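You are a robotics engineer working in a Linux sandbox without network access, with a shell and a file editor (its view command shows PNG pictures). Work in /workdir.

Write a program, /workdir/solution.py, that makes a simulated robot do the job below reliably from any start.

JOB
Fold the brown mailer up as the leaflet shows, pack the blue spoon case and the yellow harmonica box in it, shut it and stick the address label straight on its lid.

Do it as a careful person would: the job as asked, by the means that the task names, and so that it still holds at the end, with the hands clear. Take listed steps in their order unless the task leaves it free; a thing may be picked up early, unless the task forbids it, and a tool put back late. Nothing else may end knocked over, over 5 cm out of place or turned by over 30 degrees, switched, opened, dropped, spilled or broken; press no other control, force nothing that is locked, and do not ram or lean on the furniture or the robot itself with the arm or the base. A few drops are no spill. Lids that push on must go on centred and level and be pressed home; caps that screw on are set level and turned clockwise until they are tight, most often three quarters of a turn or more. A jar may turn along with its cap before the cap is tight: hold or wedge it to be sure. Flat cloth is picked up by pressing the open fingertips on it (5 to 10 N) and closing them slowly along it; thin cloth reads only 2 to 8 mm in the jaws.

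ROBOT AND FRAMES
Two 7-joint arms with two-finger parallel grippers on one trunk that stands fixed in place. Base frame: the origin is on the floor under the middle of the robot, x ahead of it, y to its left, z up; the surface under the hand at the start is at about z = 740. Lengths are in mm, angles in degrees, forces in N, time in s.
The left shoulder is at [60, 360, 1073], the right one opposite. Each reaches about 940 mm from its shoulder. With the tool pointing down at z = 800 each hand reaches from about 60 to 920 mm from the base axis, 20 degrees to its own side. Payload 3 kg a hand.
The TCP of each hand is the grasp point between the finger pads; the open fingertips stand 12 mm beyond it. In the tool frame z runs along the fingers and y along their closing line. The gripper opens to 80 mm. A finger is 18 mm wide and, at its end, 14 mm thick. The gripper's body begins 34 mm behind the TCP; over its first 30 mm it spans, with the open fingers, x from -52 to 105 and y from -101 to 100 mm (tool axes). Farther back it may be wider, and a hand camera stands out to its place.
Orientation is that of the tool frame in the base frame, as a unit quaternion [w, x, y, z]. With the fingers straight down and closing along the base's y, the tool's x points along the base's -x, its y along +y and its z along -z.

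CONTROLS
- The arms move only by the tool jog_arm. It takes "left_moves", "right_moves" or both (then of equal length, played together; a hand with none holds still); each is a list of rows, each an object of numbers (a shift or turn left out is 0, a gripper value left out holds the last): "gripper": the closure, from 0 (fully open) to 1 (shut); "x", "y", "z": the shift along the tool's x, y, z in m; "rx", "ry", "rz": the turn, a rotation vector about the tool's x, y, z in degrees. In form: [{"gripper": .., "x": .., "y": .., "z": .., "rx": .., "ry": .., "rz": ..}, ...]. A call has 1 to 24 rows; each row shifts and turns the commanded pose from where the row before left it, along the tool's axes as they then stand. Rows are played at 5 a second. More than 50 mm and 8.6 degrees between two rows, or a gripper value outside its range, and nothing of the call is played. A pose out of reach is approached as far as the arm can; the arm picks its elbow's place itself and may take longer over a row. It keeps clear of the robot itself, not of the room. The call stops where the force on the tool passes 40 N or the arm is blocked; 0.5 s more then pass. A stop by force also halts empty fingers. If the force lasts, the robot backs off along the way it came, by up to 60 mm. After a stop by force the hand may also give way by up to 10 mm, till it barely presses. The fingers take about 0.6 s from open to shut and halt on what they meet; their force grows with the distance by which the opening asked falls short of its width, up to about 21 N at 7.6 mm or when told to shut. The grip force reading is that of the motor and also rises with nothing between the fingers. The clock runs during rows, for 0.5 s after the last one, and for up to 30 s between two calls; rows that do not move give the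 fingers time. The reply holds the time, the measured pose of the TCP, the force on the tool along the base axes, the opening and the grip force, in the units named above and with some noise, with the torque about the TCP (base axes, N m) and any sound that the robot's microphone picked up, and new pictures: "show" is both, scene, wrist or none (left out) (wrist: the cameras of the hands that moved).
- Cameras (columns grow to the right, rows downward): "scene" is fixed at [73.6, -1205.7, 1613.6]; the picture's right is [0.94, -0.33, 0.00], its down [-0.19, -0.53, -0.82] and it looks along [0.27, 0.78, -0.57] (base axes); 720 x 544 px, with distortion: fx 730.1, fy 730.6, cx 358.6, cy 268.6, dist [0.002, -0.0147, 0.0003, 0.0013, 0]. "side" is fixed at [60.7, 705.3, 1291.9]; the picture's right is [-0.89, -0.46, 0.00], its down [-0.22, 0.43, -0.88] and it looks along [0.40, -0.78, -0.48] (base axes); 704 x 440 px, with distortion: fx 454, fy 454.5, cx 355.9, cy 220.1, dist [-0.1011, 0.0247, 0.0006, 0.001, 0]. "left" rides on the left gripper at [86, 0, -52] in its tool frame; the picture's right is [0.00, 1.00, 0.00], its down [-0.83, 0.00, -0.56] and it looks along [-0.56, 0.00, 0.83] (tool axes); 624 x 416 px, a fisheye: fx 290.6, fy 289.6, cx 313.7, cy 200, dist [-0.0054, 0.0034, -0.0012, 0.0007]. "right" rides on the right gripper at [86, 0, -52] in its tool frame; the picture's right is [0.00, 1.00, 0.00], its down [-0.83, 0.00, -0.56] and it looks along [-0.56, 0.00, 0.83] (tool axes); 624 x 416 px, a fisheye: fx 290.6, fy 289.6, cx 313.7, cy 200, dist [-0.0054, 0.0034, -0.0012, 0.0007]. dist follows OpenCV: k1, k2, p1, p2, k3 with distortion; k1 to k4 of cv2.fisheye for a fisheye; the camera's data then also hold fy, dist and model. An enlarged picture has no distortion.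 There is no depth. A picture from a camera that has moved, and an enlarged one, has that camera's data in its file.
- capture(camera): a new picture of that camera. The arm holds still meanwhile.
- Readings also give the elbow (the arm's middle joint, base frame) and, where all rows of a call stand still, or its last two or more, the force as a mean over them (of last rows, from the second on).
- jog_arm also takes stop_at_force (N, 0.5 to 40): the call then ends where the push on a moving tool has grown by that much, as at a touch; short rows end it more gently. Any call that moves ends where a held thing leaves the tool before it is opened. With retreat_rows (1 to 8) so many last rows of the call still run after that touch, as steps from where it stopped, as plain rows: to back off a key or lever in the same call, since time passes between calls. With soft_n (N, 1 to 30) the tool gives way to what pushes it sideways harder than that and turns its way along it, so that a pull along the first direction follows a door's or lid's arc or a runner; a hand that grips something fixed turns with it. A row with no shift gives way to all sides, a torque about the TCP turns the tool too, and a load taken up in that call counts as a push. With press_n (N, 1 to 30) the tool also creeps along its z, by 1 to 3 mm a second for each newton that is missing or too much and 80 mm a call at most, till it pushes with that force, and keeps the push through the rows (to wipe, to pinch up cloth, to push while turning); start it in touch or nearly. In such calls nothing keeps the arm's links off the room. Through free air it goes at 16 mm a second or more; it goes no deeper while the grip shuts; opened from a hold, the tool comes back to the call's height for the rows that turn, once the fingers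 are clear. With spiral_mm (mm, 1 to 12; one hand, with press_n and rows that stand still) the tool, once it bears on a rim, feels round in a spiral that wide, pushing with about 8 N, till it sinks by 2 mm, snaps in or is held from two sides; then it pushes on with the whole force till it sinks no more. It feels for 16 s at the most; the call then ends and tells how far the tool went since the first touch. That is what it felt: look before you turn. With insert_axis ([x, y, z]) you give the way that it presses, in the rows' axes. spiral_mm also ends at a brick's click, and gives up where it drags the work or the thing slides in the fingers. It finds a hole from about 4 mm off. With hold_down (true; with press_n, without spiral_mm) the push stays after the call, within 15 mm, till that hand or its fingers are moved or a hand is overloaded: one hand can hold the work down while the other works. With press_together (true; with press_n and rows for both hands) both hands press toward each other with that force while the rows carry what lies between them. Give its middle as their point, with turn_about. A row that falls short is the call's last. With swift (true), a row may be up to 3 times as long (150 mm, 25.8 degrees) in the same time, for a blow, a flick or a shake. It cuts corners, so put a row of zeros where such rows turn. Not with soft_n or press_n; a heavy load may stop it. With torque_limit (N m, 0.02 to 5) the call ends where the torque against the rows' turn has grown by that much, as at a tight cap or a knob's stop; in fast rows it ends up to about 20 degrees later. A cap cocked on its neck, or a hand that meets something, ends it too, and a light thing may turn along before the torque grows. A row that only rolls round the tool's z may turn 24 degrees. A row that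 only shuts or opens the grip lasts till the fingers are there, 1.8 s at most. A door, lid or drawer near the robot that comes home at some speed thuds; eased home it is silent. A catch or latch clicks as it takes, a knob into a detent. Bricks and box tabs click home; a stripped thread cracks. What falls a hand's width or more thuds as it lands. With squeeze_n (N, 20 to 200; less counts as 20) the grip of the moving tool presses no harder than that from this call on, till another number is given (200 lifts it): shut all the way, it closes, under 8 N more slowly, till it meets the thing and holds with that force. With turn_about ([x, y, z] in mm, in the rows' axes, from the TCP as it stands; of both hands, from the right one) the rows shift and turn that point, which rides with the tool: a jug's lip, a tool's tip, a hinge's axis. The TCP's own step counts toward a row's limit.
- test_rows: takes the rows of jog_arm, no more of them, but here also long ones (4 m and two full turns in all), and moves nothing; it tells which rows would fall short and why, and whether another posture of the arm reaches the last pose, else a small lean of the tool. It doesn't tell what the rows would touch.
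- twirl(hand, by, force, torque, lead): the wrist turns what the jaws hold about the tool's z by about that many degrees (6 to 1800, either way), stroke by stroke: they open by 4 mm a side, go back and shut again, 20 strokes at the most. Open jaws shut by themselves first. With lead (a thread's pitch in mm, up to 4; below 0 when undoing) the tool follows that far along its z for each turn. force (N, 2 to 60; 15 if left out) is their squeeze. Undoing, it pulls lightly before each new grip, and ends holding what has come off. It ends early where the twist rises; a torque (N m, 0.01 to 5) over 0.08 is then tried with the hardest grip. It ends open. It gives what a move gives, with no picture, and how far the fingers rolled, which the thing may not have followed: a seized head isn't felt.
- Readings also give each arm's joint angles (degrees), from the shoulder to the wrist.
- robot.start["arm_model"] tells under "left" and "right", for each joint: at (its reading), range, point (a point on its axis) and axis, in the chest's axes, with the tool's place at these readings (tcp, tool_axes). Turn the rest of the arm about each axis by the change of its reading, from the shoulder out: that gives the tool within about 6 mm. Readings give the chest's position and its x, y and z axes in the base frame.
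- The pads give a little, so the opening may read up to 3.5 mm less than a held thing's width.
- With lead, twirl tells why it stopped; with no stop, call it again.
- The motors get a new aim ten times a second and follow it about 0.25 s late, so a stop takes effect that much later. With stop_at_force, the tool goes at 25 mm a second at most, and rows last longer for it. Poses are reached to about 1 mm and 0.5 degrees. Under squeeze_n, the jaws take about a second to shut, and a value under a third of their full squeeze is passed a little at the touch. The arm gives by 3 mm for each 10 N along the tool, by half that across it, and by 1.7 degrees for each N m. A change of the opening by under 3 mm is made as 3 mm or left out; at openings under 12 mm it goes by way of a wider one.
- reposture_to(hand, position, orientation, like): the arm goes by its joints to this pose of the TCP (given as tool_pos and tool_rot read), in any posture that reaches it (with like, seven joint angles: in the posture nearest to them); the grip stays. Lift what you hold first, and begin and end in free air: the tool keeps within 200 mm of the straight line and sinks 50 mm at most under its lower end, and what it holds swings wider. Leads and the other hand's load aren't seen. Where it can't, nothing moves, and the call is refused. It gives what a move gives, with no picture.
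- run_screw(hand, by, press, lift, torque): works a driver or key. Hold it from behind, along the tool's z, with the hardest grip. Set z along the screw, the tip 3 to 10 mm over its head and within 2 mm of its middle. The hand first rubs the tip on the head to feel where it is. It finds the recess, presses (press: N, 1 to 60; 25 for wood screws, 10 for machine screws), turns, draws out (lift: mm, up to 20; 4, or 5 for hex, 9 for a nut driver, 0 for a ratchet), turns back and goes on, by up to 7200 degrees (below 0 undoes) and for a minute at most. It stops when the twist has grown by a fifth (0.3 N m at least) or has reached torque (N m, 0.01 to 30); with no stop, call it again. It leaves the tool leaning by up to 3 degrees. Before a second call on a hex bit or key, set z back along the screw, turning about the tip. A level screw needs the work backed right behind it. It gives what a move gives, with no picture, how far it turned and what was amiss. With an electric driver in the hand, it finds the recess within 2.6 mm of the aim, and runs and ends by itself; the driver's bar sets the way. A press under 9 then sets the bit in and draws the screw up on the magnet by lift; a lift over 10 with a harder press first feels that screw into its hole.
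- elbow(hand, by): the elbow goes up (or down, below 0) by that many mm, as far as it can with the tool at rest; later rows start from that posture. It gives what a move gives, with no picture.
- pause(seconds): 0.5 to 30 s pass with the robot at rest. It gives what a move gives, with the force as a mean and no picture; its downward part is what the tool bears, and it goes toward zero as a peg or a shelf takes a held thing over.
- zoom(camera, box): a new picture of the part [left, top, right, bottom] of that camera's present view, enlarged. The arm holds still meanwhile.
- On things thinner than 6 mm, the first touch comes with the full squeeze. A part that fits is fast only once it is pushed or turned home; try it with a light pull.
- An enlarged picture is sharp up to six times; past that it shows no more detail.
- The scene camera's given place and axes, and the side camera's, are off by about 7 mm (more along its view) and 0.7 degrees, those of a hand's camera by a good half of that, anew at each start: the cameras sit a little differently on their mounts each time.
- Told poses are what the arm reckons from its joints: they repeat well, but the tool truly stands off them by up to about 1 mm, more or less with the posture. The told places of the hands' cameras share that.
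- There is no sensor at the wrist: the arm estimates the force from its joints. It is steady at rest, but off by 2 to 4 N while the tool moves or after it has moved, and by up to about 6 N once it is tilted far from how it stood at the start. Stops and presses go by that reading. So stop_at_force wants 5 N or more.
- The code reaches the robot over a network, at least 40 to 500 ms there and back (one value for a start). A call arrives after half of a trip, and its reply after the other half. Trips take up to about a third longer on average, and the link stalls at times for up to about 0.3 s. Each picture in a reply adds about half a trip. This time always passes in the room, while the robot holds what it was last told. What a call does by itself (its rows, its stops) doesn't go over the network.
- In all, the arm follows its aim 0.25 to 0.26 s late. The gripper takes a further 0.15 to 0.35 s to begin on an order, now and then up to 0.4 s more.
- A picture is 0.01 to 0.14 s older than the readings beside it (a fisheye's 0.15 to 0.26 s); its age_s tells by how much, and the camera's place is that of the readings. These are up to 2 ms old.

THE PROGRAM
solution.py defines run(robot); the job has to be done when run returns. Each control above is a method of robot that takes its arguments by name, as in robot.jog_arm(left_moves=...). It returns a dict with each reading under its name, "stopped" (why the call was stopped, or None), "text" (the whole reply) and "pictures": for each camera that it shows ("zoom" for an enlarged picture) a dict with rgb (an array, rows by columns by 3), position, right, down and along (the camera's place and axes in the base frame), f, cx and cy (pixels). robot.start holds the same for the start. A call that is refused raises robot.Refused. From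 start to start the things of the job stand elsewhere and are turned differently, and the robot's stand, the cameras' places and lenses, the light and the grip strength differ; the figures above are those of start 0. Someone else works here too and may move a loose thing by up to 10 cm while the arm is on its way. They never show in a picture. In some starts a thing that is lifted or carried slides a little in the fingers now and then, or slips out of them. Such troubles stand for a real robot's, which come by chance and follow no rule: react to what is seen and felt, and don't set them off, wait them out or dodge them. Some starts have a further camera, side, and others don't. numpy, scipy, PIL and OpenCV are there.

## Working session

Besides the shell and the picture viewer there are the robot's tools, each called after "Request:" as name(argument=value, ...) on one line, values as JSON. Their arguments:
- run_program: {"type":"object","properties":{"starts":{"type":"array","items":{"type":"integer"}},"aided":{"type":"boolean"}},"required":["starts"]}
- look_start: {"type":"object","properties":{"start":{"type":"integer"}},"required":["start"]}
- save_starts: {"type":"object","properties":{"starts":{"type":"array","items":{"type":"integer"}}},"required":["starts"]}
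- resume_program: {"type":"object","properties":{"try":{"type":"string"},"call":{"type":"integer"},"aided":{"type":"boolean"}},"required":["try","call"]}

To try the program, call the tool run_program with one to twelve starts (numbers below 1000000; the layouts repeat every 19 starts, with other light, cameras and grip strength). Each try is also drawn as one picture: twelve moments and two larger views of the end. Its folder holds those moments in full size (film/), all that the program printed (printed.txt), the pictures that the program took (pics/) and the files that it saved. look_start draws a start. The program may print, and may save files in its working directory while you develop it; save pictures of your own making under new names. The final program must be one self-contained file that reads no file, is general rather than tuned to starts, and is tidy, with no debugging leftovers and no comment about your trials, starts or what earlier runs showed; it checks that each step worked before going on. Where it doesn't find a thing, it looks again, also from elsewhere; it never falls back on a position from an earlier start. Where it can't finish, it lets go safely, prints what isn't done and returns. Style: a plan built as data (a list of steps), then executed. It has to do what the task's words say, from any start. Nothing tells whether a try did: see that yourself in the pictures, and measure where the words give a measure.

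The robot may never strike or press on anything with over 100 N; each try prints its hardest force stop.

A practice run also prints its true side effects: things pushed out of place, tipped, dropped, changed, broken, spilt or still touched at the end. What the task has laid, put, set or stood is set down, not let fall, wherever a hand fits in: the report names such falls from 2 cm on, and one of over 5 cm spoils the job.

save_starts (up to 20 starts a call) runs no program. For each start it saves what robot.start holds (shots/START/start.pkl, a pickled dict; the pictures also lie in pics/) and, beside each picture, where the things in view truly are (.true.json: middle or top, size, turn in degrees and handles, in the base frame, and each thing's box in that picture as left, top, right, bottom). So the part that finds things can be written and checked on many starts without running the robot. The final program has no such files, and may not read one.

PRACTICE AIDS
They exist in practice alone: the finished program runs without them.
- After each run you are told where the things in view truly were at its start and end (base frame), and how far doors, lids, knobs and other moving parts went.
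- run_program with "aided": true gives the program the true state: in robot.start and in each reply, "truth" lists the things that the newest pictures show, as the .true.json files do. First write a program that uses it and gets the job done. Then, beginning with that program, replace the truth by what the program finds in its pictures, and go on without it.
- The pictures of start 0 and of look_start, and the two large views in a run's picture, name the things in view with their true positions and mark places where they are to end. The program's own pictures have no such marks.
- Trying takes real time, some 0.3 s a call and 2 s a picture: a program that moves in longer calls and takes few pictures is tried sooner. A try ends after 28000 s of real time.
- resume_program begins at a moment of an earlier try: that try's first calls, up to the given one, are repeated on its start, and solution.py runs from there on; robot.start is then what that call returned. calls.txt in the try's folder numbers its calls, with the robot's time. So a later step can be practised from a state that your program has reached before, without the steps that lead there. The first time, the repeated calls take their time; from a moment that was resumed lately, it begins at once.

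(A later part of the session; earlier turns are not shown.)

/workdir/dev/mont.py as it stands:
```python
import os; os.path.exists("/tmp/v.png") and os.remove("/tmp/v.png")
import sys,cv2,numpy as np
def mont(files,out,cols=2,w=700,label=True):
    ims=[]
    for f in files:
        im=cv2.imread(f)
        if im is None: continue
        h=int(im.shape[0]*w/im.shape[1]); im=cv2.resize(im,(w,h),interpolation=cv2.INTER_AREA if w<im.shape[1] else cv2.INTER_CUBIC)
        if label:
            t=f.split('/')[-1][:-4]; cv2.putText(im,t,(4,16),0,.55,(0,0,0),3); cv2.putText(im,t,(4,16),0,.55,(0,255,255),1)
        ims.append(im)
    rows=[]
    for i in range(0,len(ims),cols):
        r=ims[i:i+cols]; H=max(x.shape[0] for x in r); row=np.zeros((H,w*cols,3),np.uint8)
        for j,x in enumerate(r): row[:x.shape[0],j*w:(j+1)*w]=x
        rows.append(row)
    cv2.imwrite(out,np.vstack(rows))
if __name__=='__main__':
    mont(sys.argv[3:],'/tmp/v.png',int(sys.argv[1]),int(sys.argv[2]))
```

View /tmp/v.png

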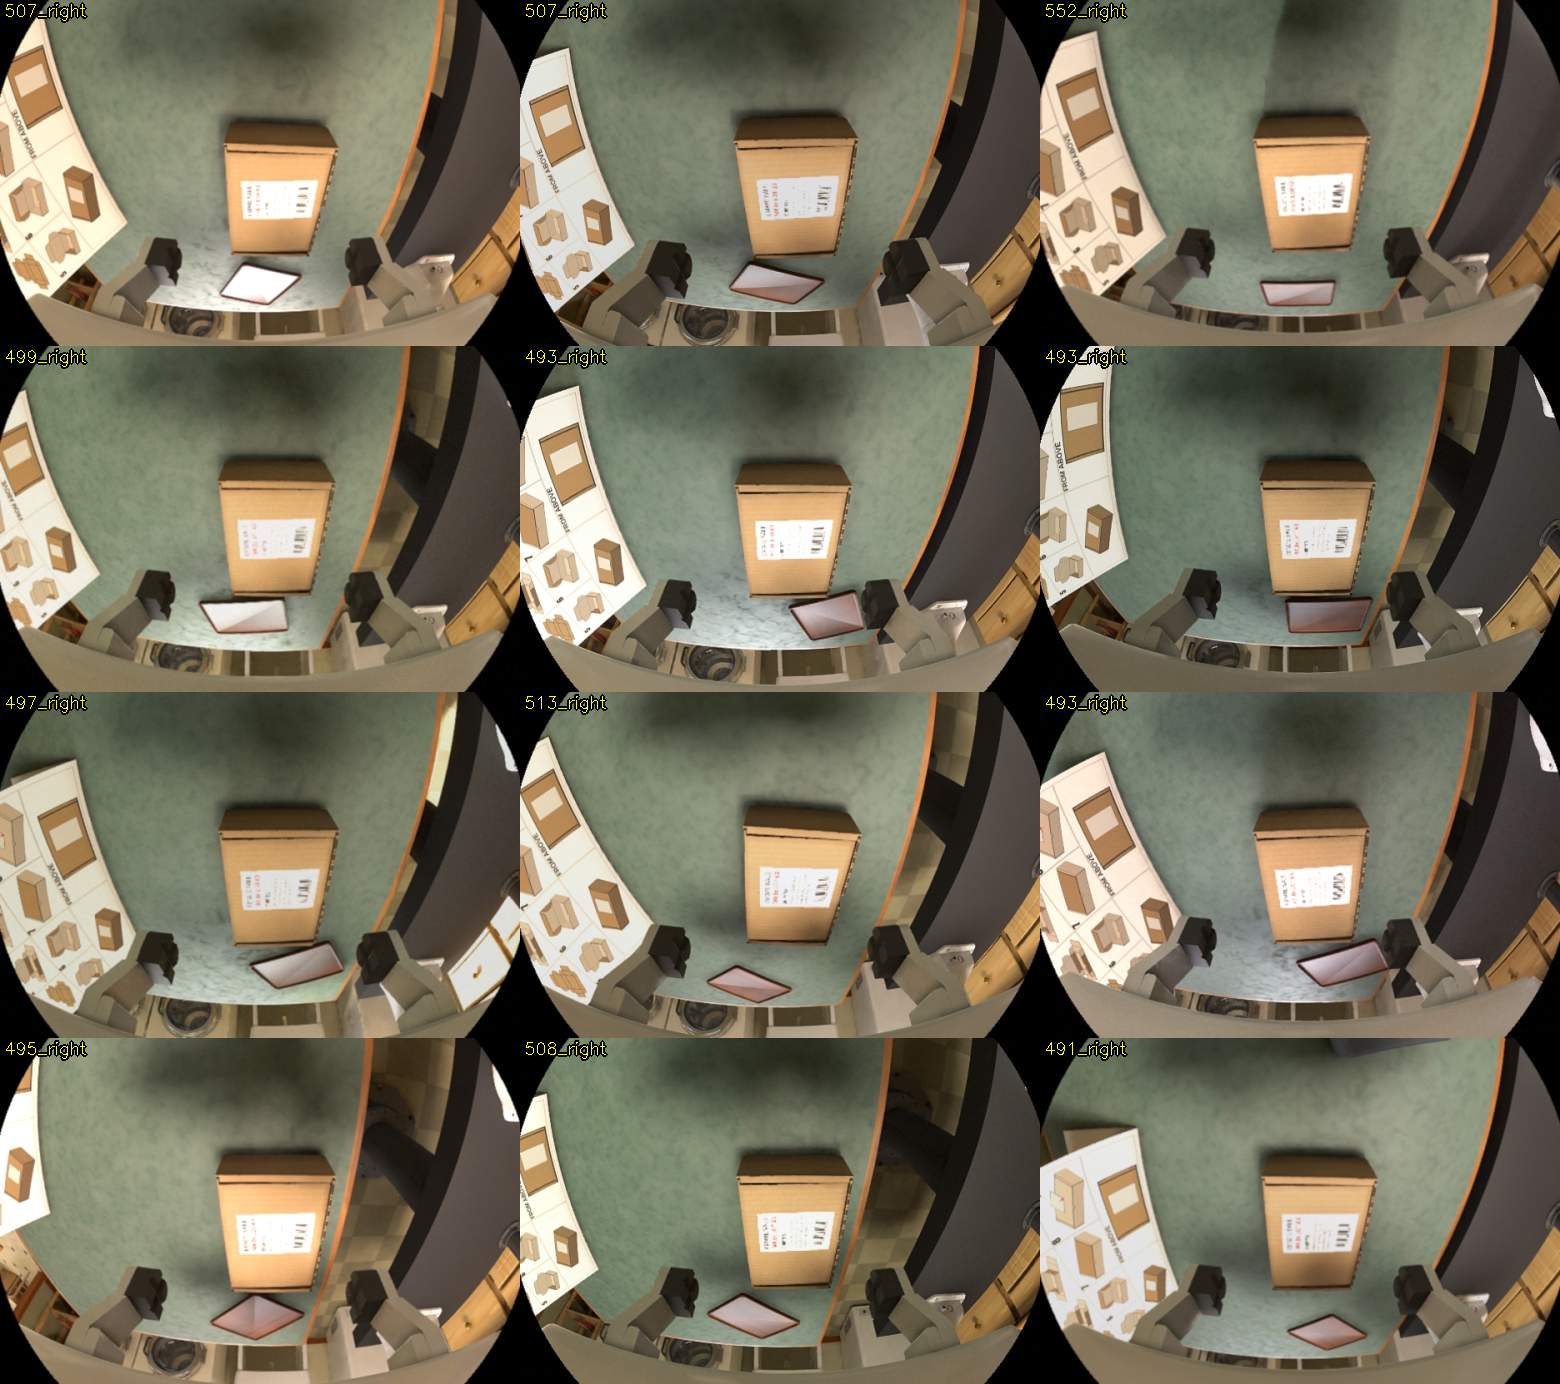

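```bash
cd /workdir; sed -n 1,140p v2/f_pack.py
```

```text
# ---------------------------------------------------------------- the lid

LID_AT_REST = 25    # how far over level the lid stands once it has been laid back
LID_HELD = 5        # and how far while its wings are folded
OPEN_LID = {"lid": 8, "tuck": 12}
ANY_OPEN_LID = {"lid": (0, -20, -42, -65), "tuck": (0, 20, 42, 64)}
ANY_LID = {"lid": (-65, -40, -18, 8, 30, 55, 90), "tuck": (64, 60, 58, 68, 75, 80, 90)}


def lid_frame(box, rise):
    """The mailer's frame turned with the lid, which stands `rise` over level behind the box."""
    return box.tipped((0, 64, HINGE), u=rise)


def tuck_grip(box, side, rise, slope, width=0, out=0):
    """The jaws along the tuck flap, which stands `slope` over level."""
    flap = lid_frame(box, rise).tipped((0, 188.7, HINGE), u=slope - rise - 90)
    return flap.tool(side, (52, 188.7, HINGE + 36 + out), 0, (8, 0), width, TCP)


def take_tuck(job, side, slope):
    rise = 90 + job.bends["lid"]
    job.travel({side: tuck_grip(job.box, side, rise, slope, 70, 45)}, 210)
    job.go(side, tuck_grip(job.box, side, rise, slope, 70), step=15)
    job.grip(side, 0)
    job.wait(0.5)
    job.holds[side] = "tuck"
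    #@ job.log('tuck')
    require(1.5 < job.pose(side).width < 6, "the tuck flap is not in the jaws")
    return rise


def lay_lid_back(job):
    """Bend the lid far back, out of the way of the hands; that also creases its tuck flap."""
    carry(job, RIGHT, job.site(BOX_ROOM, 470, 0), UPRIGHT_LID)
    rise = take_tuck(job, LEFT, 90)
    job.go(LEFT, *(tuck_grip(job.box, LEFT, a, 92) for a in span(rise, -22, 6)))
    job.wait(2)
    #@ job.log('back')
    job.go(LEFT, *(tuck_grip(job.box, LEFT, a, 92) for a in span(-22, LID_HELD, 6)))
    require(1.5 < job.pose(LEFT).width < 6, "the tuck flap has slipped out of the jaws")


def fold_wing(job, side):
    """The other hand holds the lid level by its tuck flap; this one folds the wing far over."""
    release(job, side)
    if job.holds[-side] != "tuck":
        rise = take_tuck(job, -side, 92)
        job.go(-side, *(tuck_grip(job.box, -side, a, 92) for a in span(rise, LID_HELD, 5)))
    lid, wing = lid_frame(job.box, LID_HELD), NAME[side] + " wing"

    def finger(u, z, lean=35):
        return lid.tool(side, (u, 142, HINGE + z), 0, (lean, 0), 0, (-9, 0, TIP))

    def fold(a):
        return finger(*arc((92, 0), 39, a), np.interp(a, [45, 110, 160], [35, 25, 5]))

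    job.travel({side: finger(160, 30)}, 130)
    job.go(side, finger(155, -22), finger(128, -22), step=12)
    job.go(side, finger(127, 0), finger(122, 26), step=6)
    job.go(side, *map(fold, span(45, 160, 8)))
    job.wait(3)
    #@ job.log('wing')
    job.go(side, *map(fold, span(150, 70, 10)), finger(160, 80, 25))
    job.bends[wing] = 95
    release(job, -side)
    job.look(loose=OPEN_LID)
    require(job.shows({wing: 95}, {wing: 30}), f"the {wing} does not stand")


# ---------------------------------------------------------------- packing

def hold_rim(job, side):
    """Steady the box under a fingertip on its side wall."""
    hold = job.box.tool(side, (101.5, -44, RIM), 0, (38, 0), 0, (9, 0, TIP))
    if job.holds[side] != "rim" or np.linalg.norm(job.pose(side).p - hold.p) > 5:
        job.travel({side: hold._replace(p=hold.p + 25 * UP)}, 120)
        job.press({side: hold}, 9)
        job.holds[side] = "rim"


def over(frame, height, width=80):
    """The left hand above a thing that lies along the frame's u."""
    return frame.at(0, 0, 0, wrap(frame.yaw + 60, 180) - 60 - frame.yaw).tool(LEFT, (0, 0, height), 0, width=width)


def pick(job, shape):
    """Take one of the goods near its top, so that the hand will clear the box's rim; gives the pose of the grip."""
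    for _ in range(3):
        place = find(job, shape, LEFT, TRAY, lambda place: over(place, 110))
        job.go(LEFT, over(place, shape.height + 20, shape.width + 22))
        close = fit(job.photograph(LEFT), shape, place, loose={"z": 3}, reaches=(12, 8, 5, 3))
        #@ print('      close support %.2f' % close.support['all'], place.local(close.frame.origin)); job.spotted(shape, close.frame)
        if close.support["all"] > 0.15 and close.frame.near(place, 10, 6):
            break
    grip = over(place, shape.height - 12, shape.width + 22)
    job.go(LEFT, grip, step=12)
    job.grip(LEFT, 0)
    job.wait(0.5)
    #@ job.log('got', 0)
    require(has(job, shape), f"{shape.name} is not in the jaws")
    job.holds[LEFT] = shape.name
    return grip


def has(job, shape):
    return abs(job.pose(LEFT).width - shape.width + 1) < 4


def packed_at(job, shape):
    """The v at which the last picture shows one of the goods in the box, or None.
    The spoon case is bluer than the card, and the harmonica box less blue."""
    view, points = job.views[0], np.dstack(np.meshgrid(span(-80, 80, 2), span(-60, 60, 2), BOARD + shape.height))
    _, green, blue = cv2.split(view.sample(view.rgb, view.pixels(job.box.world(points))) + 4)
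    chill = np.log(blue / green) * (1 if shape is SPOON_CASE else -1)
    found = points[chill > np.nanmedian(chill) + 0.4]
    return np.percentile(found[:, 1], (10, 90)).mean() if len(found) > 300 else None


def pack(job, shape, v):
    """Set one of the goods down on the box's floor, at v."""
    if packed_at(job, shape) is not None:
        return
    hold_rim(job, RIGHT)
    grip = pick(job, shape)

    def inside(z, width=0, out=0):
        return job.box.tool(LEFT, (out, v, BOARD + shape.height - 12 + z), 0, width=width)

    try:
        job.go(LEFT, job.shifted(LEFT, 25 * UP), step=10)
        job.travel({LEFT: inside(75, out=250)}, 90)
        job.go(LEFT, inside(75), step=30)
        job.go(LEFT, inside(25), step=10)
        job.go(LEFT, inside(9), step=5)
        job.go(LEFT, inside(3), step=GENTLY)
        #@ job.log('down')
        require(has(job, shape), f"{shape.name} has slipped out of the jaws")
    except Trouble:
        if has(job, shape):
```

```bash
cd /workdir; cat dev/tr.py; head -c 1500 runs/118_start115/calls.txt; echo; ls runs/118_start115/pics | grep png | tr '\n' ' '; echo; ls runs/118_start139/pics | grep png | tr '\n' ' '; echo;  ls runs/118_start131/pics | grep png | tr '\n' ' '
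```

```text
import sys,json,glob,numpy as np
np.set_printoptions(precision=0,suppress=True,linewidth=200)
d=glob.glob('/workdir/runs/'+sys.argv[1])[0]; a,b=int(sys.argv[2]),int(sys.argv[3]); H=sys.argv[4] if len(sys.argv)>4 else 'LR'
for l in open(d+'/trace.jsonl'):
    n,c,w,L,R=json.loads(l)
    if a<=n<=b and c not in('capture',):
        print(n,c[:3],[x for x in w if x.split(':')[0] not in('move','go','call','run','<module>')][-1],*[f'{k}{np.array(X[0]).round().astype(int)} F{np.array(X[2]).round().astype(int)} w{X[3]:.0f} q{np.array(X[4]).round().astype(int)}'.replace('  ',' ').replace('  ',' ').replace('[ ','[') for k,X in (('L',L),('R',R)) if k in H])
1 2.3 s jog_arm
2 3.5 s pause
3 3.6 s capture
4 4.0 s capture
5 8.0 s jog_arm
6 11.3 s jog_arm
7 12.3 s elbow
8 13.5 s pause
9 13.7 s capture
10 14.0 s capture
11 17.6 s jog_arm
12 18.8 s pause
13 19.0 s capture
14 19.3 s capture
15 25.1 s jog_arm
16 26.6 s reposture_to
17 28.0 s reposture_to
18 29.2 s pause
19 29.4 s capture
20 29.7 s capture
21 34.8 s jog_arm
22 35.8 s jog_arm
23 39.1 s jog_arm
24 40.2 s jog_arm
25 41.3 s jog_arm
26 42.2 s jog_arm
27 43.2 s jog_arm
28 45.7 s jog_arm
29 48.0 s jog_arm
30 50.3 s jog_arm
31 51.6 s jog_arm
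32 54.3 s jog_arm
33 55.3 s reposture_to
34 56.5 s pause
35 56.7 s capture
36 57.0 s capture
37 62.9 s jog_arm
38 64.2 s jog_arm
39 67.9 s jog_arm
40 69.6 s jog_arm
41 70.5 s jog_arm
42 71.3 s jog_arm
43 72.2 s jog_arm
44 73.1 s jog_arm
45 74.6 s jog_arm
46 76.3 s jog_arm
47 77.8 s jog_arm
48 79.2 s jog_arm
49 80.7 s jog_arm
50 82.2 s jog_arm
51 83.7 s jog_arm
52 86.6 s jog_arm
53 88.3 s jog_arm
54 90.6 s jog_arm
55 93.9 s jog_arm
56 99.4 s jog_arm
57 103.1 s pause
58 106.2 s jog_arm
59 107.9 s jog_arm
60 109.3 s jog_arm
61 113.2 s jog_arm
62 114.4 s elbow
63 117.9 s reposture_to
64 118.9 s reposture_to
65 120.1 s pause
66 120.3 s capture
67 120.6 s capture
68 123.9 s jog_arm
69 125.4 s jog_arm
70 126.7 s jog_arm
71 127.8 s pause
72 130.9 s jog_arm
73 133.2 s jog_arm
74 134.1 s reposture_to
75 135.3 s pause
76 135.5 s capture
77 139.6 s jog_arm
78 140.7 s jog_arm
79 143.2 s jog_arm
80 144.9 s jog_arm
81 146.0 s jog_arm
82 150.3 s jog_arm
83 1
000_left.png 000_right.png 000_scene.png 000_side.png 003_left.png 004_right.png 011_left.png 012_right.png 016_left.png 017_right.png 023_left.png 024_right.png 043_left.png 045_right.png 085_left.png 086_right.png 097_right.png 114_right.png 139_left.png 140_right.png 149_right.png 165_right.png 176_left.png 191_left.png 195_left.png 206_right.png 209_right.png 235_right.png 246_left.png 249_left.png 273_left.png 278_left.png 304_left.png 305_right.png 324_left.png 325_right.png 333_left.png 336_left.png 352_left.png 360_left.png 365_left.png 366_right.png 379_left.png 382_left.png 385_left.png 401_left.png 407_left.png 408_right.png 427_right.png 448_left.png 449_right.png 452_left.png 453_right.png 457_right.png 467_left.png 471_left.png 487_left.png 488_right.png 506_left.png 507_right.png 
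000_left.png 000_right.png 000_scene.png 000_side.png 003_left.png 004_right.png 011_left.png 012_right.png 017_left.png 018_right.png 024_left.png 025_right.png 042_left.png 043_right.png 086_left.png 087_right.png 097_right.png 113_right.png 137_left.png 138_right.png 147_right.png 162_right.png 173_left.png 189_left.png 192_left.png 204_right.png 207_right.png 232_right.png 244_left.png 247_left.png 274_left.png 279_left.png 304_left.png 305_right.png 324_left.png 325_right.png 332_left.png 335_left.png 352_left.png 361_left.png 366_left.png 367_right.png 381_left.png 384_left.png 387_left.png 404_left.png 410_left.png 411_right.png 430_right.png 452_left.png 453_right.png 457_left.png 458_right.png 461_right.png 473_left.png 477_left.png 493_left.png 494_right.png 512_left.png 513_right.png 
000_left.png 000_right.png 000_scene.png 000_side.png 003_left.png 004_right.png 012_left.png 013_right.png 017_left.png 018_right.png 024_left.png 025_right.png 040_left.png 041_right.png 083_left.png 084_right.png 094_right.png 111_right.png 135_left.png 136_right.png 145_right.png 160_right.png 174_left.png 190_left.png 194_left.png 205_right.png 208_right.png 233_right.png 245_left.png 248_left.png 272_left.png 277_left.png 303_left.png 304_right.png 323_left.png 324_right.png 333_left.png 336_left.png 353_left.png 361_left.png 364_left.png 367_left.png 384_left.png 391_left.png 392_right.png 411_right.png 433_left.png 434_right.png 437_left.png 438_right.png 441_right.png 452_left.png 456_left.png 471_left.png 472_right.png 490_left.png 491_right.png 
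```

```bash
cd /workdir; sed -n 140,200p v2/f_pack.py; cat v2/h_plan.py; A=runs/118_start115/pics; B=runs/118_start139/pics; C=runs/118_start131/pics; python3 dev/mont.py 4 400 $A/352_left.png $A/360_left.png $A/365_left.png $A/379_left.png $B/352_left.png $B/361_left.png $B/366_left.png $B/381_left.png $C/353_left.png $C/361_left.png $C/364_left.png $C/384_left.png
```

```text
        if has(job, shape):
            job.travel({LEFT: grip._replace(width=0)}, 190, step=15)
        raise
    job.holds[LEFT] = None
    job.grip(LEFT, shape.width + 5)
    job.go(LEFT, inside(20, None), step=8)
    job.go(LEFT, inside(85, None), step=15)
    #@ job.log('put'); job.spotted(shape, job.box)
    job.look(loose=OPEN_LID)
    require(packed_at(job, shape) is not None, f"{shape.name} does not lie in the box")


def push_back(job, shape, v):
    """Slide what lies in the box to v, to make room for the fingers."""
    def fingers(v, z):
        return job.box.tool(LEFT, (0, v, z), 0, width=0)

    end = v - shape.width / 2 - 13
    hold_rim(job, RIGHT)
    job.travel({LEFT: fingers(-31, 80)}, 105)
    job.go(LEFT, fingers(-31, 70))
    job.go(LEFT, fingers(-31, 19), step=10)
    job.go(LEFT, fingers(end, 19), step=4)
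    #@ job.log('pushed')
    job.go(LEFT, fingers(end - 6, 19), fingers(end - 6, 100), step=15)
    #@ job.log('up'); job.spotted(shape, job.box)
    job.look(loose=OPEN_LID)
    require((packed_at(job, shape) or 0) > v - 6, f"{shape.name} does not lie at the back")


# ---------------------------------------------------------------- the plan

# A step that fails is tried again, after a fresh look at the mailer and at the creases named in `loose`.
Step = namedtuple("Step", "name action arguments loose tries", defaults=((), None, 4))

PLAN = [
    Step("survey the table", survey),
    Step("lay the blank square", lay_square, tries=5),
    Step("raise the front wall", raise_front, (), ANY_FRONT),
    Step("crease the back wall", crease_back, (), SEESAW),
    Step("raise the back wall", raise_back, (), SEESAW),
    Step("turn in the right ears", fold_ears, (RIGHT,), HANGING_LID),
    Step("turn in the left ears", fold_ears, (LEFT,), HANGING_LID),
    Step("fold the right side", fold_first_side, (), any_first_side()),
    Step("fold the left side", fold_second_side, (), any_side(LEFT)),
    Step("lay the lid back", lay_lid_back, (), ANY_OPEN_LID),
    Step("fold the right wing", fold_wing, (RIGHT,), ANY_OPEN_LID),
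    Step("fold the left wing", fold_wing, (LEFT,), ANY_OPEN_LID),
    Step("pack the spoon case", pack, (SPOON_CASE, 9), OPEN_LID),
    Step("push it to the back", push_back, (SPOON_CASE, 41), OPEN_LID),
    Step("pack the harmonica box", pack, (HARMONICA_BOX, -17), OPEN_LID),
    Step("crease the tuck flap", crease_tuck, (), ANY_LID),
    Step("shut the lid", shut, (), ANY_LID),
    Step("lay the label on the lid", lay_label),
    Step("press it on", press_label, tries=2),
]


def let_go(job, keep=()):
    """Open what is shut on anything not named in `keep`, and draw both hands back, or else straight up."""
    job.settle(NAME)
    for side in NAME:
        for way in (-job.aim[side].R[:, 2], UP):
            try:
                if job.holds[side] not in keep:
                    if job.holds[side] != "rim":
                        job.grip(side, min(job.pose(side).width + 20, 80))
                    job.holds[side] = None
                if job.pose(side).p[2] < TABLE + 220:
                    job.go(side, job.shifted(side, 70 * way), job.shifted(side, 70 * way + (0, -50 * side, 30)), step=10)
                break
            except Trouble as trouble:
                print(f"the {NAME[side]} hand could not draw back: {trouble}")
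                job.settle([side])
    job.settle(NAME)


def run(robot):
    job = Job(robot)
    for number, step in enumerate(PLAN):
        #@ if job.begin(number, step): continue
        for attempt in range(step.tries):
            try:
                if attempt and job.box:
                    job.look(loose=step.loose)
                step.action(job, *step.arguments)
                break
            except (Trouble, ValueError, cv2.error) as trouble:
                print(f"{step.name}: {trouble}")
                #@ job.failed()
                let_go(job, keep=["label"] if attempt + 1 < step.tries else [])
        else:
            print("Not done:", "; ".join(rest.name for rest in PLAN[number:]))
            return
    #@ job.begin(len(PLAN), None)
    print("The mailer is folded, packed, shut and labelled.")
```

View /tmp/v.png

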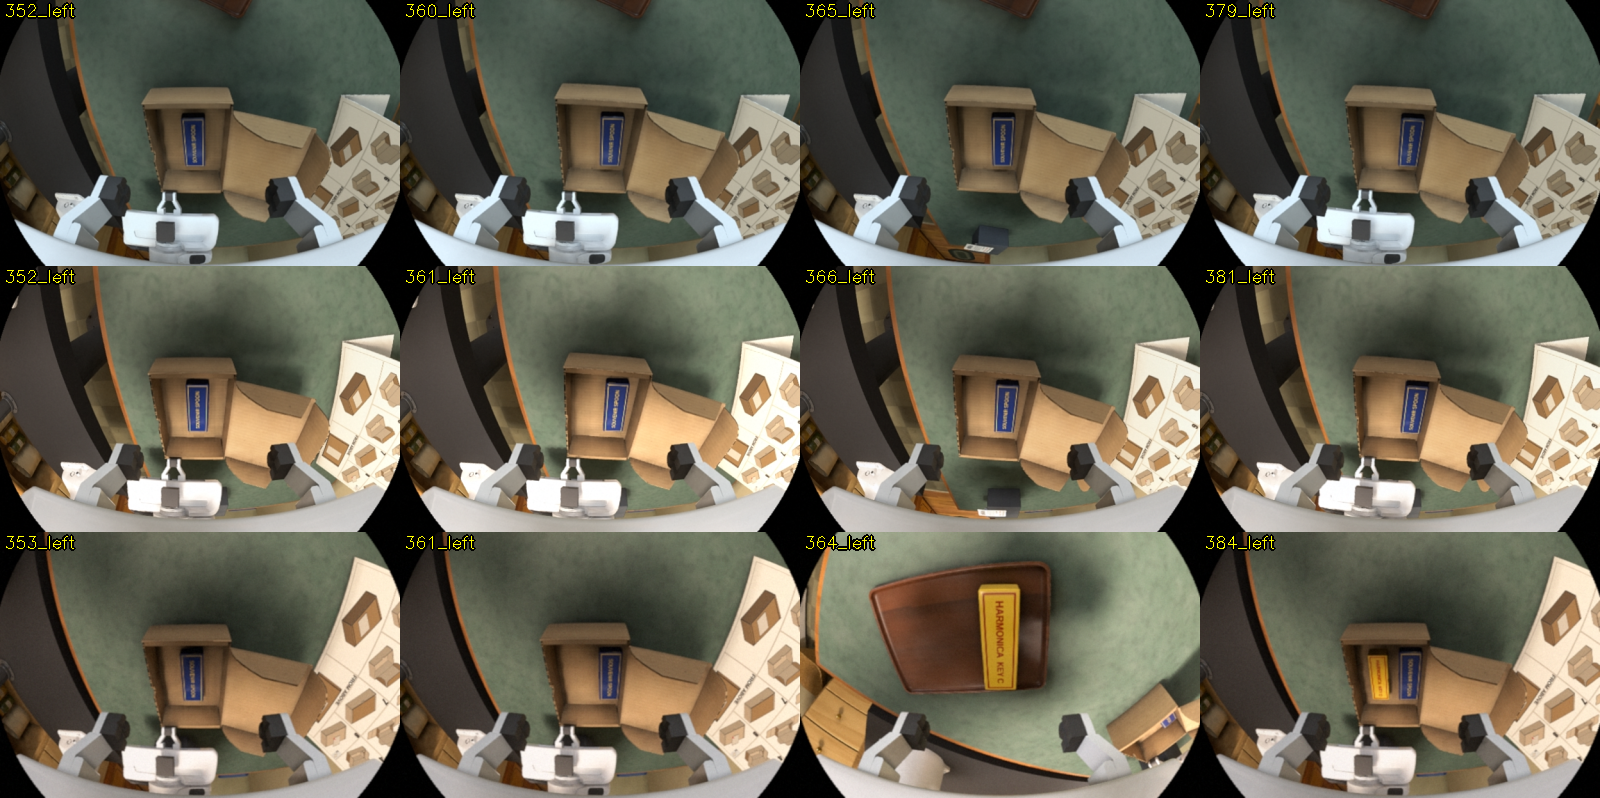

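```bash
cd /workdir; ls runs/118_start117/pics | grep png | head -32 | tr '\n' ' '; echo; ls runs/118_start132/pics | grep png | head -24 | tr '\n' ' '; echo; sed -n 18,60p runs/118_start132/calls.txt | tr '\n' ';'; echo; sed -n 1,175p v2/e_fold.py
```

```text
000_left.png 000_right.png 000_scene.png 000_side.png 004_left.png 006_right.png 013_left.png 014_right.png 019_left.png 020_right.png 026_left.png 027_right.png 045_left.png 046_right.png 063_left.png 064_right.png 107_left.png 109_right.png 116_left.png 117_right.png 154_left.png 155_right.png 165_right.png 180_right.png 204_left.png 205_right.png 213_right.png 228_right.png 239_left.png 254_left.png 257_left.png 268_right.png 
000_left.png 000_right.png 000_scene.png 000_side.png 003_left.png 004_right.png 011_left.png 012_right.png 017_left.png 018_right.png 024_left.png 025_right.png 038_left.png 039_right.png 043_left.png 044_right.png 059_left.png 060_right.png 102_left.png 103_right.png 113_right.png 129_right.png 154_left.png 155_right.png 
18 28.3 s reposture_to;19 29.4 s pause;20 29.6 s capture;21 29.8 s capture;22 32.9 s jog_arm;23 34.1 s jog_arm;24 36.7 s jog_arm;25 37.9 s jog_arm;26 41.2 s jog_arm;27 42.4 s jog_arm;28 45.8 s jog_arm;29 48.1 s jog_arm;30 49.2 s pause;31 49.4 s capture;32 49.6 s capture;33 52.2 s jog_arm;34 53.3 s pause;35 53.5 s capture;36 53.7 s capture;37 56.8 s jog_arm;38 57.8 s jog_arm;39 60.3 s jog_arm;40 61.1 s jog_arm;41 62.2 s jog_arm;42 64.6 s jog_arm;43 66.9 s jog_arm;44 69.1 s jog_arm;45 70.4 s jog_arm;46 73.0 s jog_arm;47 74.2 s pause;48 74.3 s capture;49 74.5 s capture;50 79.8 s jog_arm;51 80.9 s jog_arm;52 84.5 s jog_arm;53 86.2 s jog_arm;54 87.1 s jog_arm;55 87.9 s jog_arm;56 88.8 s jog_arm;57 89.6 s jog_arm;58 90.5 s jog_arm;59 91.3 s jog_arm;60 92.2 s jog_arm;
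# ---------------------------------------------------------------- folding

# The patches of bare table that the mailer and the hands need at each stage.
FLAT_ROOM = [(-238, 238, -70, 70), (-170, 170, -130, 250), (-100, 100, 0, 310), (-30, 30, -150, 0)]
BACK_ROOM = [(-238, 238, -70, 70), (-170, 170, 0, 250), (-100, 100, 0, 310), (60, 240, 200, 340)]
SIDE_ROOM = [(-238, 238, -70, 70), (-200, 200, 0, 175)]
BOX_ROOM = [(-200, 200, -80, 200), (-120, 120, 0, 240)]


def drag(job, way):
    """Slide the blank along the frames, caged by a fingertip in each notch between back ear and lid wing.
    The fingertips feel for the table, and then keep just clear of it."""
    def notch(frame, side, out, z):
        return frame.tool(side, (133 + out, 133.5 + 0.6 * out, z), 0, width=0)

    job.travel({side: notch(job.box, side, 10, 15) for side in NAME}, 120)
    job.press({side: notch(job.box, side, 10, 0) for side in NAME}, 4)
    level = {side: job.pose(side).p[2] - TABLE - TIP + 1.7 for side in NAME}
    z = dict(level)
    job.move({side: [notch(job.box, side, 10, z[side])] for side in NAME})
    for frames in ([job.box], way[:3], way[3:6], way[6:]):
        for side in NAME:
            z[side] += 0.7 * (level[side] + TABLE + TIP - job.pose(side).p[2])
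        job.move({side: [notch(frame, side, 0, z[side]) for frame in frames] for side in NAME}, step=10)
        job.box = frames[-1]
    job.move({side: [notch(job.box, side, 4, z[side]), notch(job.box, side, 4, 20)] for side in NAME}, step=10)


def lay_square(job):
    site = job.site(FLAT_ROOM, 425, -40)
    for _ in range(4):
        job.look()
        if job.box.near(site, 12, 3):
            return
        drag(job, job.route(site))
    job.look()
    require(job.box.near(site, 30, 8), "the blank does not follow the fingertips")


ANY_FRONT = {"front": (0, 16, 50, 88), "left front ear": (0, 0, 0, -30), "right front ear": (0, 0, 0, -30)}


def edge_push(box, v, z, lean=0):
    return box.tool(LEFT, (0, v, z), -90, (0, -lean), 0, (-9, 0, TIP))


def prise_front(job):
    """From touching the table, skim up to the flat front wall and lift its edge till the crease gives.
    The blank slides a little; gives the v at which the crease ends up."""
    def push(v, z):
        return edge_push(job.box, v, z)

    def tips():
        return job.box.local(job.pose(LEFT).p) + (0, 9, -TIP)

    table = z = tips()[2]
    job.go(LEFT, push(-131, z), step=0.7)
    while tips()[2] < table + 0.25 and z < table + 2:
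        z += 0.3
        job.go(LEFT, push(-131, z))
    idle = job.force(LEFT)
    for v in span(-128.5, -111, 2.5):
        job.go(LEFT, push(v, z), step=0.8)
        if (job.force(LEFT) - idle) @ job.box.R[:, 1] < -8.5:
            break
    #@ job.log('load', 0)
    crease = min(tips()[1] + 59, -59)
    job.go(LEFT, *(push(*arc((crease, z), crease - v, a, -1)) for a in (1.5, 3, 6, 10, 15, 20, 25, 30, 35, 40, 44)))
    #@ job.log('lift')
    _, v, height = tips()
    crease = np.clip(v + math.sqrt(max(59 ** 2 - (height - z) ** 2, 0)), -64, -48)
    job.go(LEFT, *(push(*arc((crease, z), radius, a, -1)) for radius, a in ((58, 38), (60, 32), (62, 26), (66, 20))),
           push(crease - 68, 18))
    return crease


def raise_front(job):
    """The right hand holds the floor down; the left one lifts the wall's edge by friction and folds it over."""
    box, crease = job.box, -64
    if job.bends["front"] > 75:
        return

    def hold(up):
        return box.tool(RIGHT, (0, 30, BOARD + up), -90, (0, 42), 60, (-9, 0, TIP))

    def fold(a):
        return edge_push(box, *arc((crease - 4, BOARD), 44, a, -1), np.interp(a, [70, 130], [20, 30]))

    job.travel({RIGHT: hold(20), LEFT: edge_push(box, -131, 20)}, 120)
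    job.move({RIGHT: [hold(4)], LEFT: [edge_push(box, -131, 4)]}, step=10)
    job.move({RIGHT: [hold(-4.5)], LEFT: [edge_push(box, -131, -3)]}, step=GENTLY)
    if job.bends["front"] < 35:
        crease = prise_front(job)
    job.go(LEFT, edge_push(box, crease - 68, 20, 20), step=4)
    job.go(LEFT, edge_push(box, crease - 68, 9, 20), edge_push(box, crease - 56, 9, 20), *map(fold, (12, 18, 24)), step=4)
    job.go(LEFT, *map(fold, span(30, 164, 6)))
    job.wait(3)
    #@ job.log('over')
    job.go(LEFT, *map(fold, span(156, 70, 8)))
    job.go(RIGHT, hold(8), step=3)
    job.move({LEFT: [box.tool(LEFT, (60, -100, 120), -90, (5, -15))], RIGHT: [box.tool(RIGHT, (70, 40, 100), -90, (5, 25))]})
    job.bends.update({"front": 88, "left front ear": -30, "right front ear": -30})
    job.look(loose={"front": 8, "left front ear": 15, "right front ear": 15})
    require(job.shows({"front": 88}, {"front": 45}), "the front wall does not stand")


def take_front(job, side):
    """Pinch the front wall; if the lid's weight has tipped the floor up, bring that down."""
    def grip(width, up=0, tilt=job.bends["base"]):
        return job.box.tipped((0, 64, BOARD / 2), u=tilt).tool(side, (76, -64, 47 + up), 0, (10, 0), width, TCP)

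    if job.holds[side] == "front":
        return
    job.travel({side: grip(40, 40)}, np.clip(job.aim[side].p[2] - TABLE, 120, 240))     # over an upright lid
    job.go(side, grip(40), step=15)
    job.grip(side, 0)
    job.wait(0.5)
    job.holds[side] = "front"
    #@ job.log('pinch', 0)
    require(1.5 < job.pose(side).width < 6, "the front wall is not in the jaws")
    if job.bends["base"]:
        job.go(side, *(grip(0, 0, a) for a in span(job.bends["base"], 0, 4)))
        job.bends["base"] = 0


def release(job, side):
    """Let go of the mailer, and stand by at the side."""
    what, job.holds[side] = job.holds[side], None
    if what == "tuck":
        job.go(side, *(tuck_grip(job.box, side, a, 92) for a in span(LID_HELD, LID_AT_REST, 4)))
        job.bends.update({"lid": LID_AT_REST - 90, "tuck": 64})
    if what == "rim":
        job.go(side, job.shifted(side, 8 * UP), step=3)
    elif what:
        job.grip(side, 40)
    if what:
        job.go(side, job.shifted(side, -45 * job.aim[side].R[:, 2]))
        standby = job.box.tool(side, (200, 120 if what == "tuck" else -30, 170 if what == "tuck" else 130), 0, (10, 0))
        job.go(side, *job.swing(side, job.aim[side], standby))


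def carry(job, side, goal, loose=None):
    """Slide the mailer by its front wall, and keep hold of it."""
    take_front(job, side)
    if not job.box.near(goal, 10, 2):
        held, box = job.aim[side], job.box
        way = [place.at(0, 0, 1.5) for place in job.route(goal)] + [goal]
        job.go(side, *(box.carry(held, place) for place in way), step=20)
        job.box = goal
    job.raise_elbow(side)
    held = job.box
    job.look(loose=loose)
    require(1.5 < job.pose(side).width < 6, "the front wall has slipped out of the jaws")
    require(abs(wrap(job.box.yaw - held.yaw)) < 4, "the mailer has caught on something")


def crease_back(job):
    """The right hand holds the back wall on the table while the left one swings the floor up by its front wall."""
    if job.bends["back"] > 21:
        return
    carry(job, LEFT, job.site(BACK_ROOM, 425, -40), HANGING_LID)
    box, held = job.box, job.aim[LEFT]
    hold = box.tool(RIGHT, (66, 92, BOARD), 90, (0, 18), 34, (9, 0, TIP))

    def lifted(a):
        return box.carry(held, box.tipped((0, 64, BOARD / 2), u=-a).tipped((0, -64, BOARD / 2), u=a / 6))

    job.travel({RIGHT: hold._replace(p=hold.p + 20 * UP)}, 140)
    job.press({RIGHT: hold}, 12)
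    #@ job.log('held')
    job.go(LEFT, *map(lifted, span(0, 66, 4)))
    job.wait(3)
    #@ job.log('lifted')
    job.go(LEFT, *map(lifted, span(66, 40, 4)))
    job.go(RIGHT, job.shifted(RIGHT, 8 * UP), step=3)
```

```bash
cd /workdir; A=runs/118_start117/pics; B=runs/118_start132/pics; python3 dev/mont.py 3 520 $A/063_left.png $A/107_left.png $A/154_left.png $B/024_left.png $B/038_left.png $B/038_left.png $B/025_right.png $B/039_right.png $B/060_right.png
```

```text
(no output)
```

View /tmp/v.png

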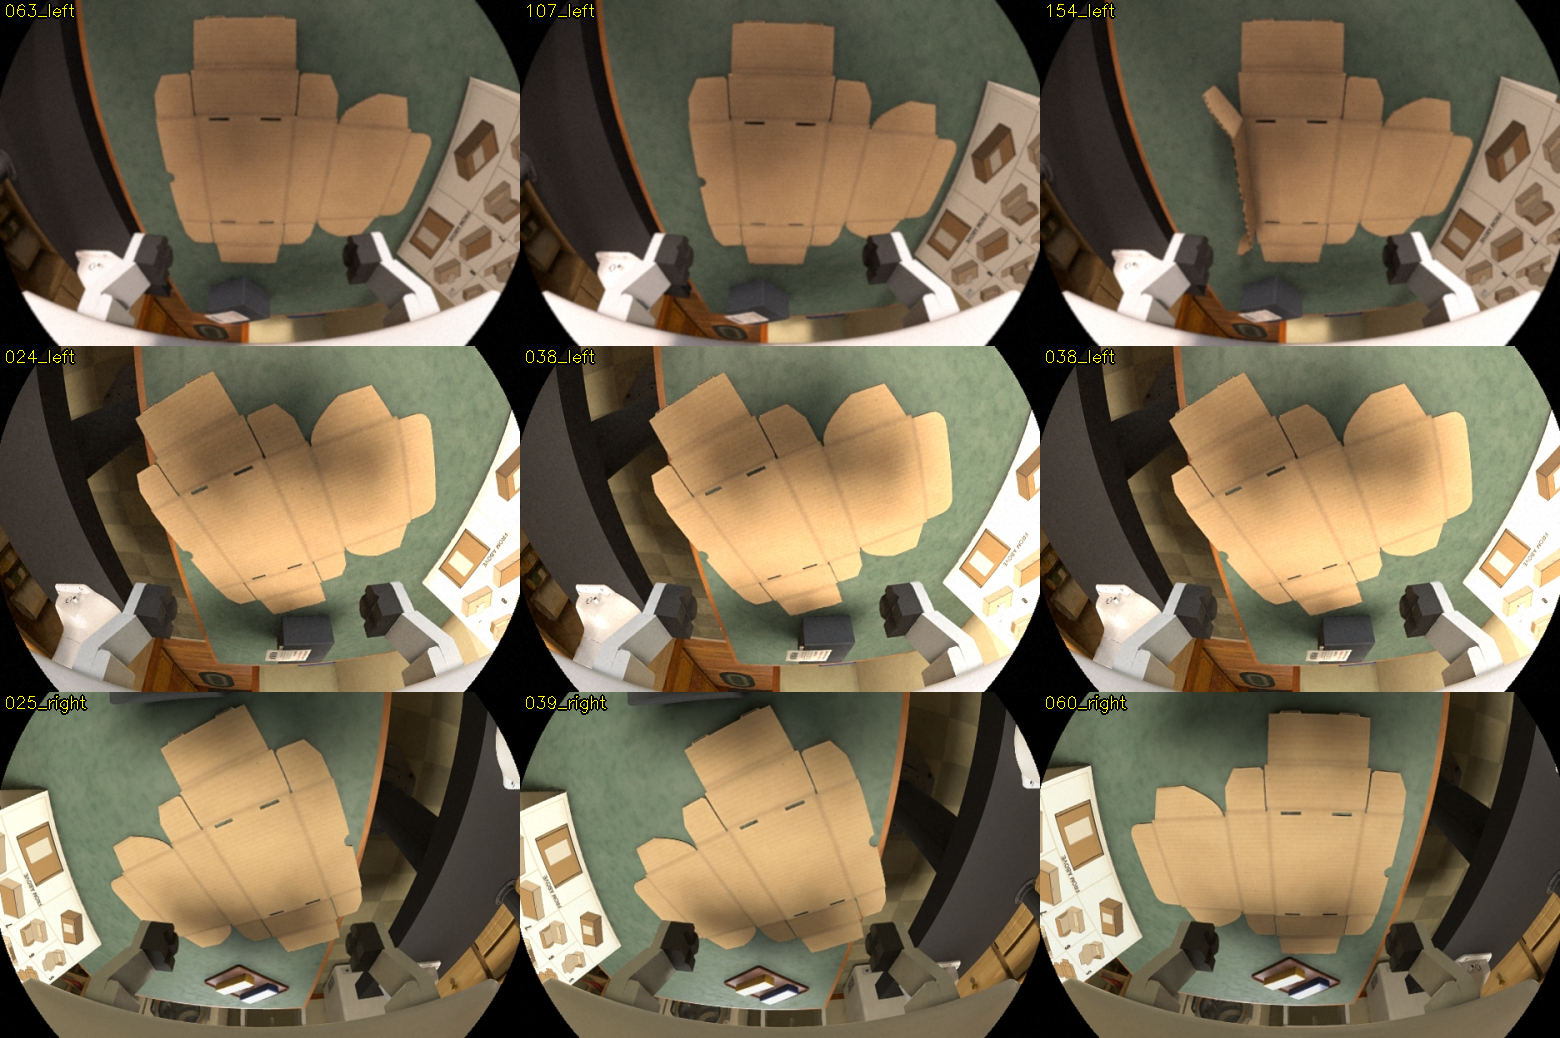

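```bash
cd /workdir; grep -n "def press" -A32 v2/b_arms.py; grep -n "GENTLY" v2/a_head.py v2/b_arms.py | head
```

```text
145:    def press(self, poses, newtons):
146-        """Bring the tools down on what lies at the poses ({side: Pose}) till each bears so many newtons."""
147-        def sunk(depths):
148-            return {side: [pose._replace(p=pose.p - UP * depths[side])] for side, pose in poses.items()}
149-
150-        self.move(sunk(dict.fromkeys(poses, -4)), step=8)
151-        idle = {side: self.force(side)[2] for side in poses}
152-        depths = dict.fromkeys(poses, 1.0)
153-        for _ in range(3):
154-            self.move(sunk(depths), step=GENTLY)
155-            lack = {side: newtons - self.force(side)[2] + idle[side] for side in poses}
156-            if max(map(abs, lack.values())) < 1.5:
157-                break
158-            depths = {side: depths[side] + lack[side] / 3.3 for side in poses}
159-
160-
v2/a_head.py:30:GENTLY = 0.6        # mm a row at which a fingertip meets something rigid without a knock
v2/b_arms.py:154:            self.move(sunk(depths), step=GENTLY)
```

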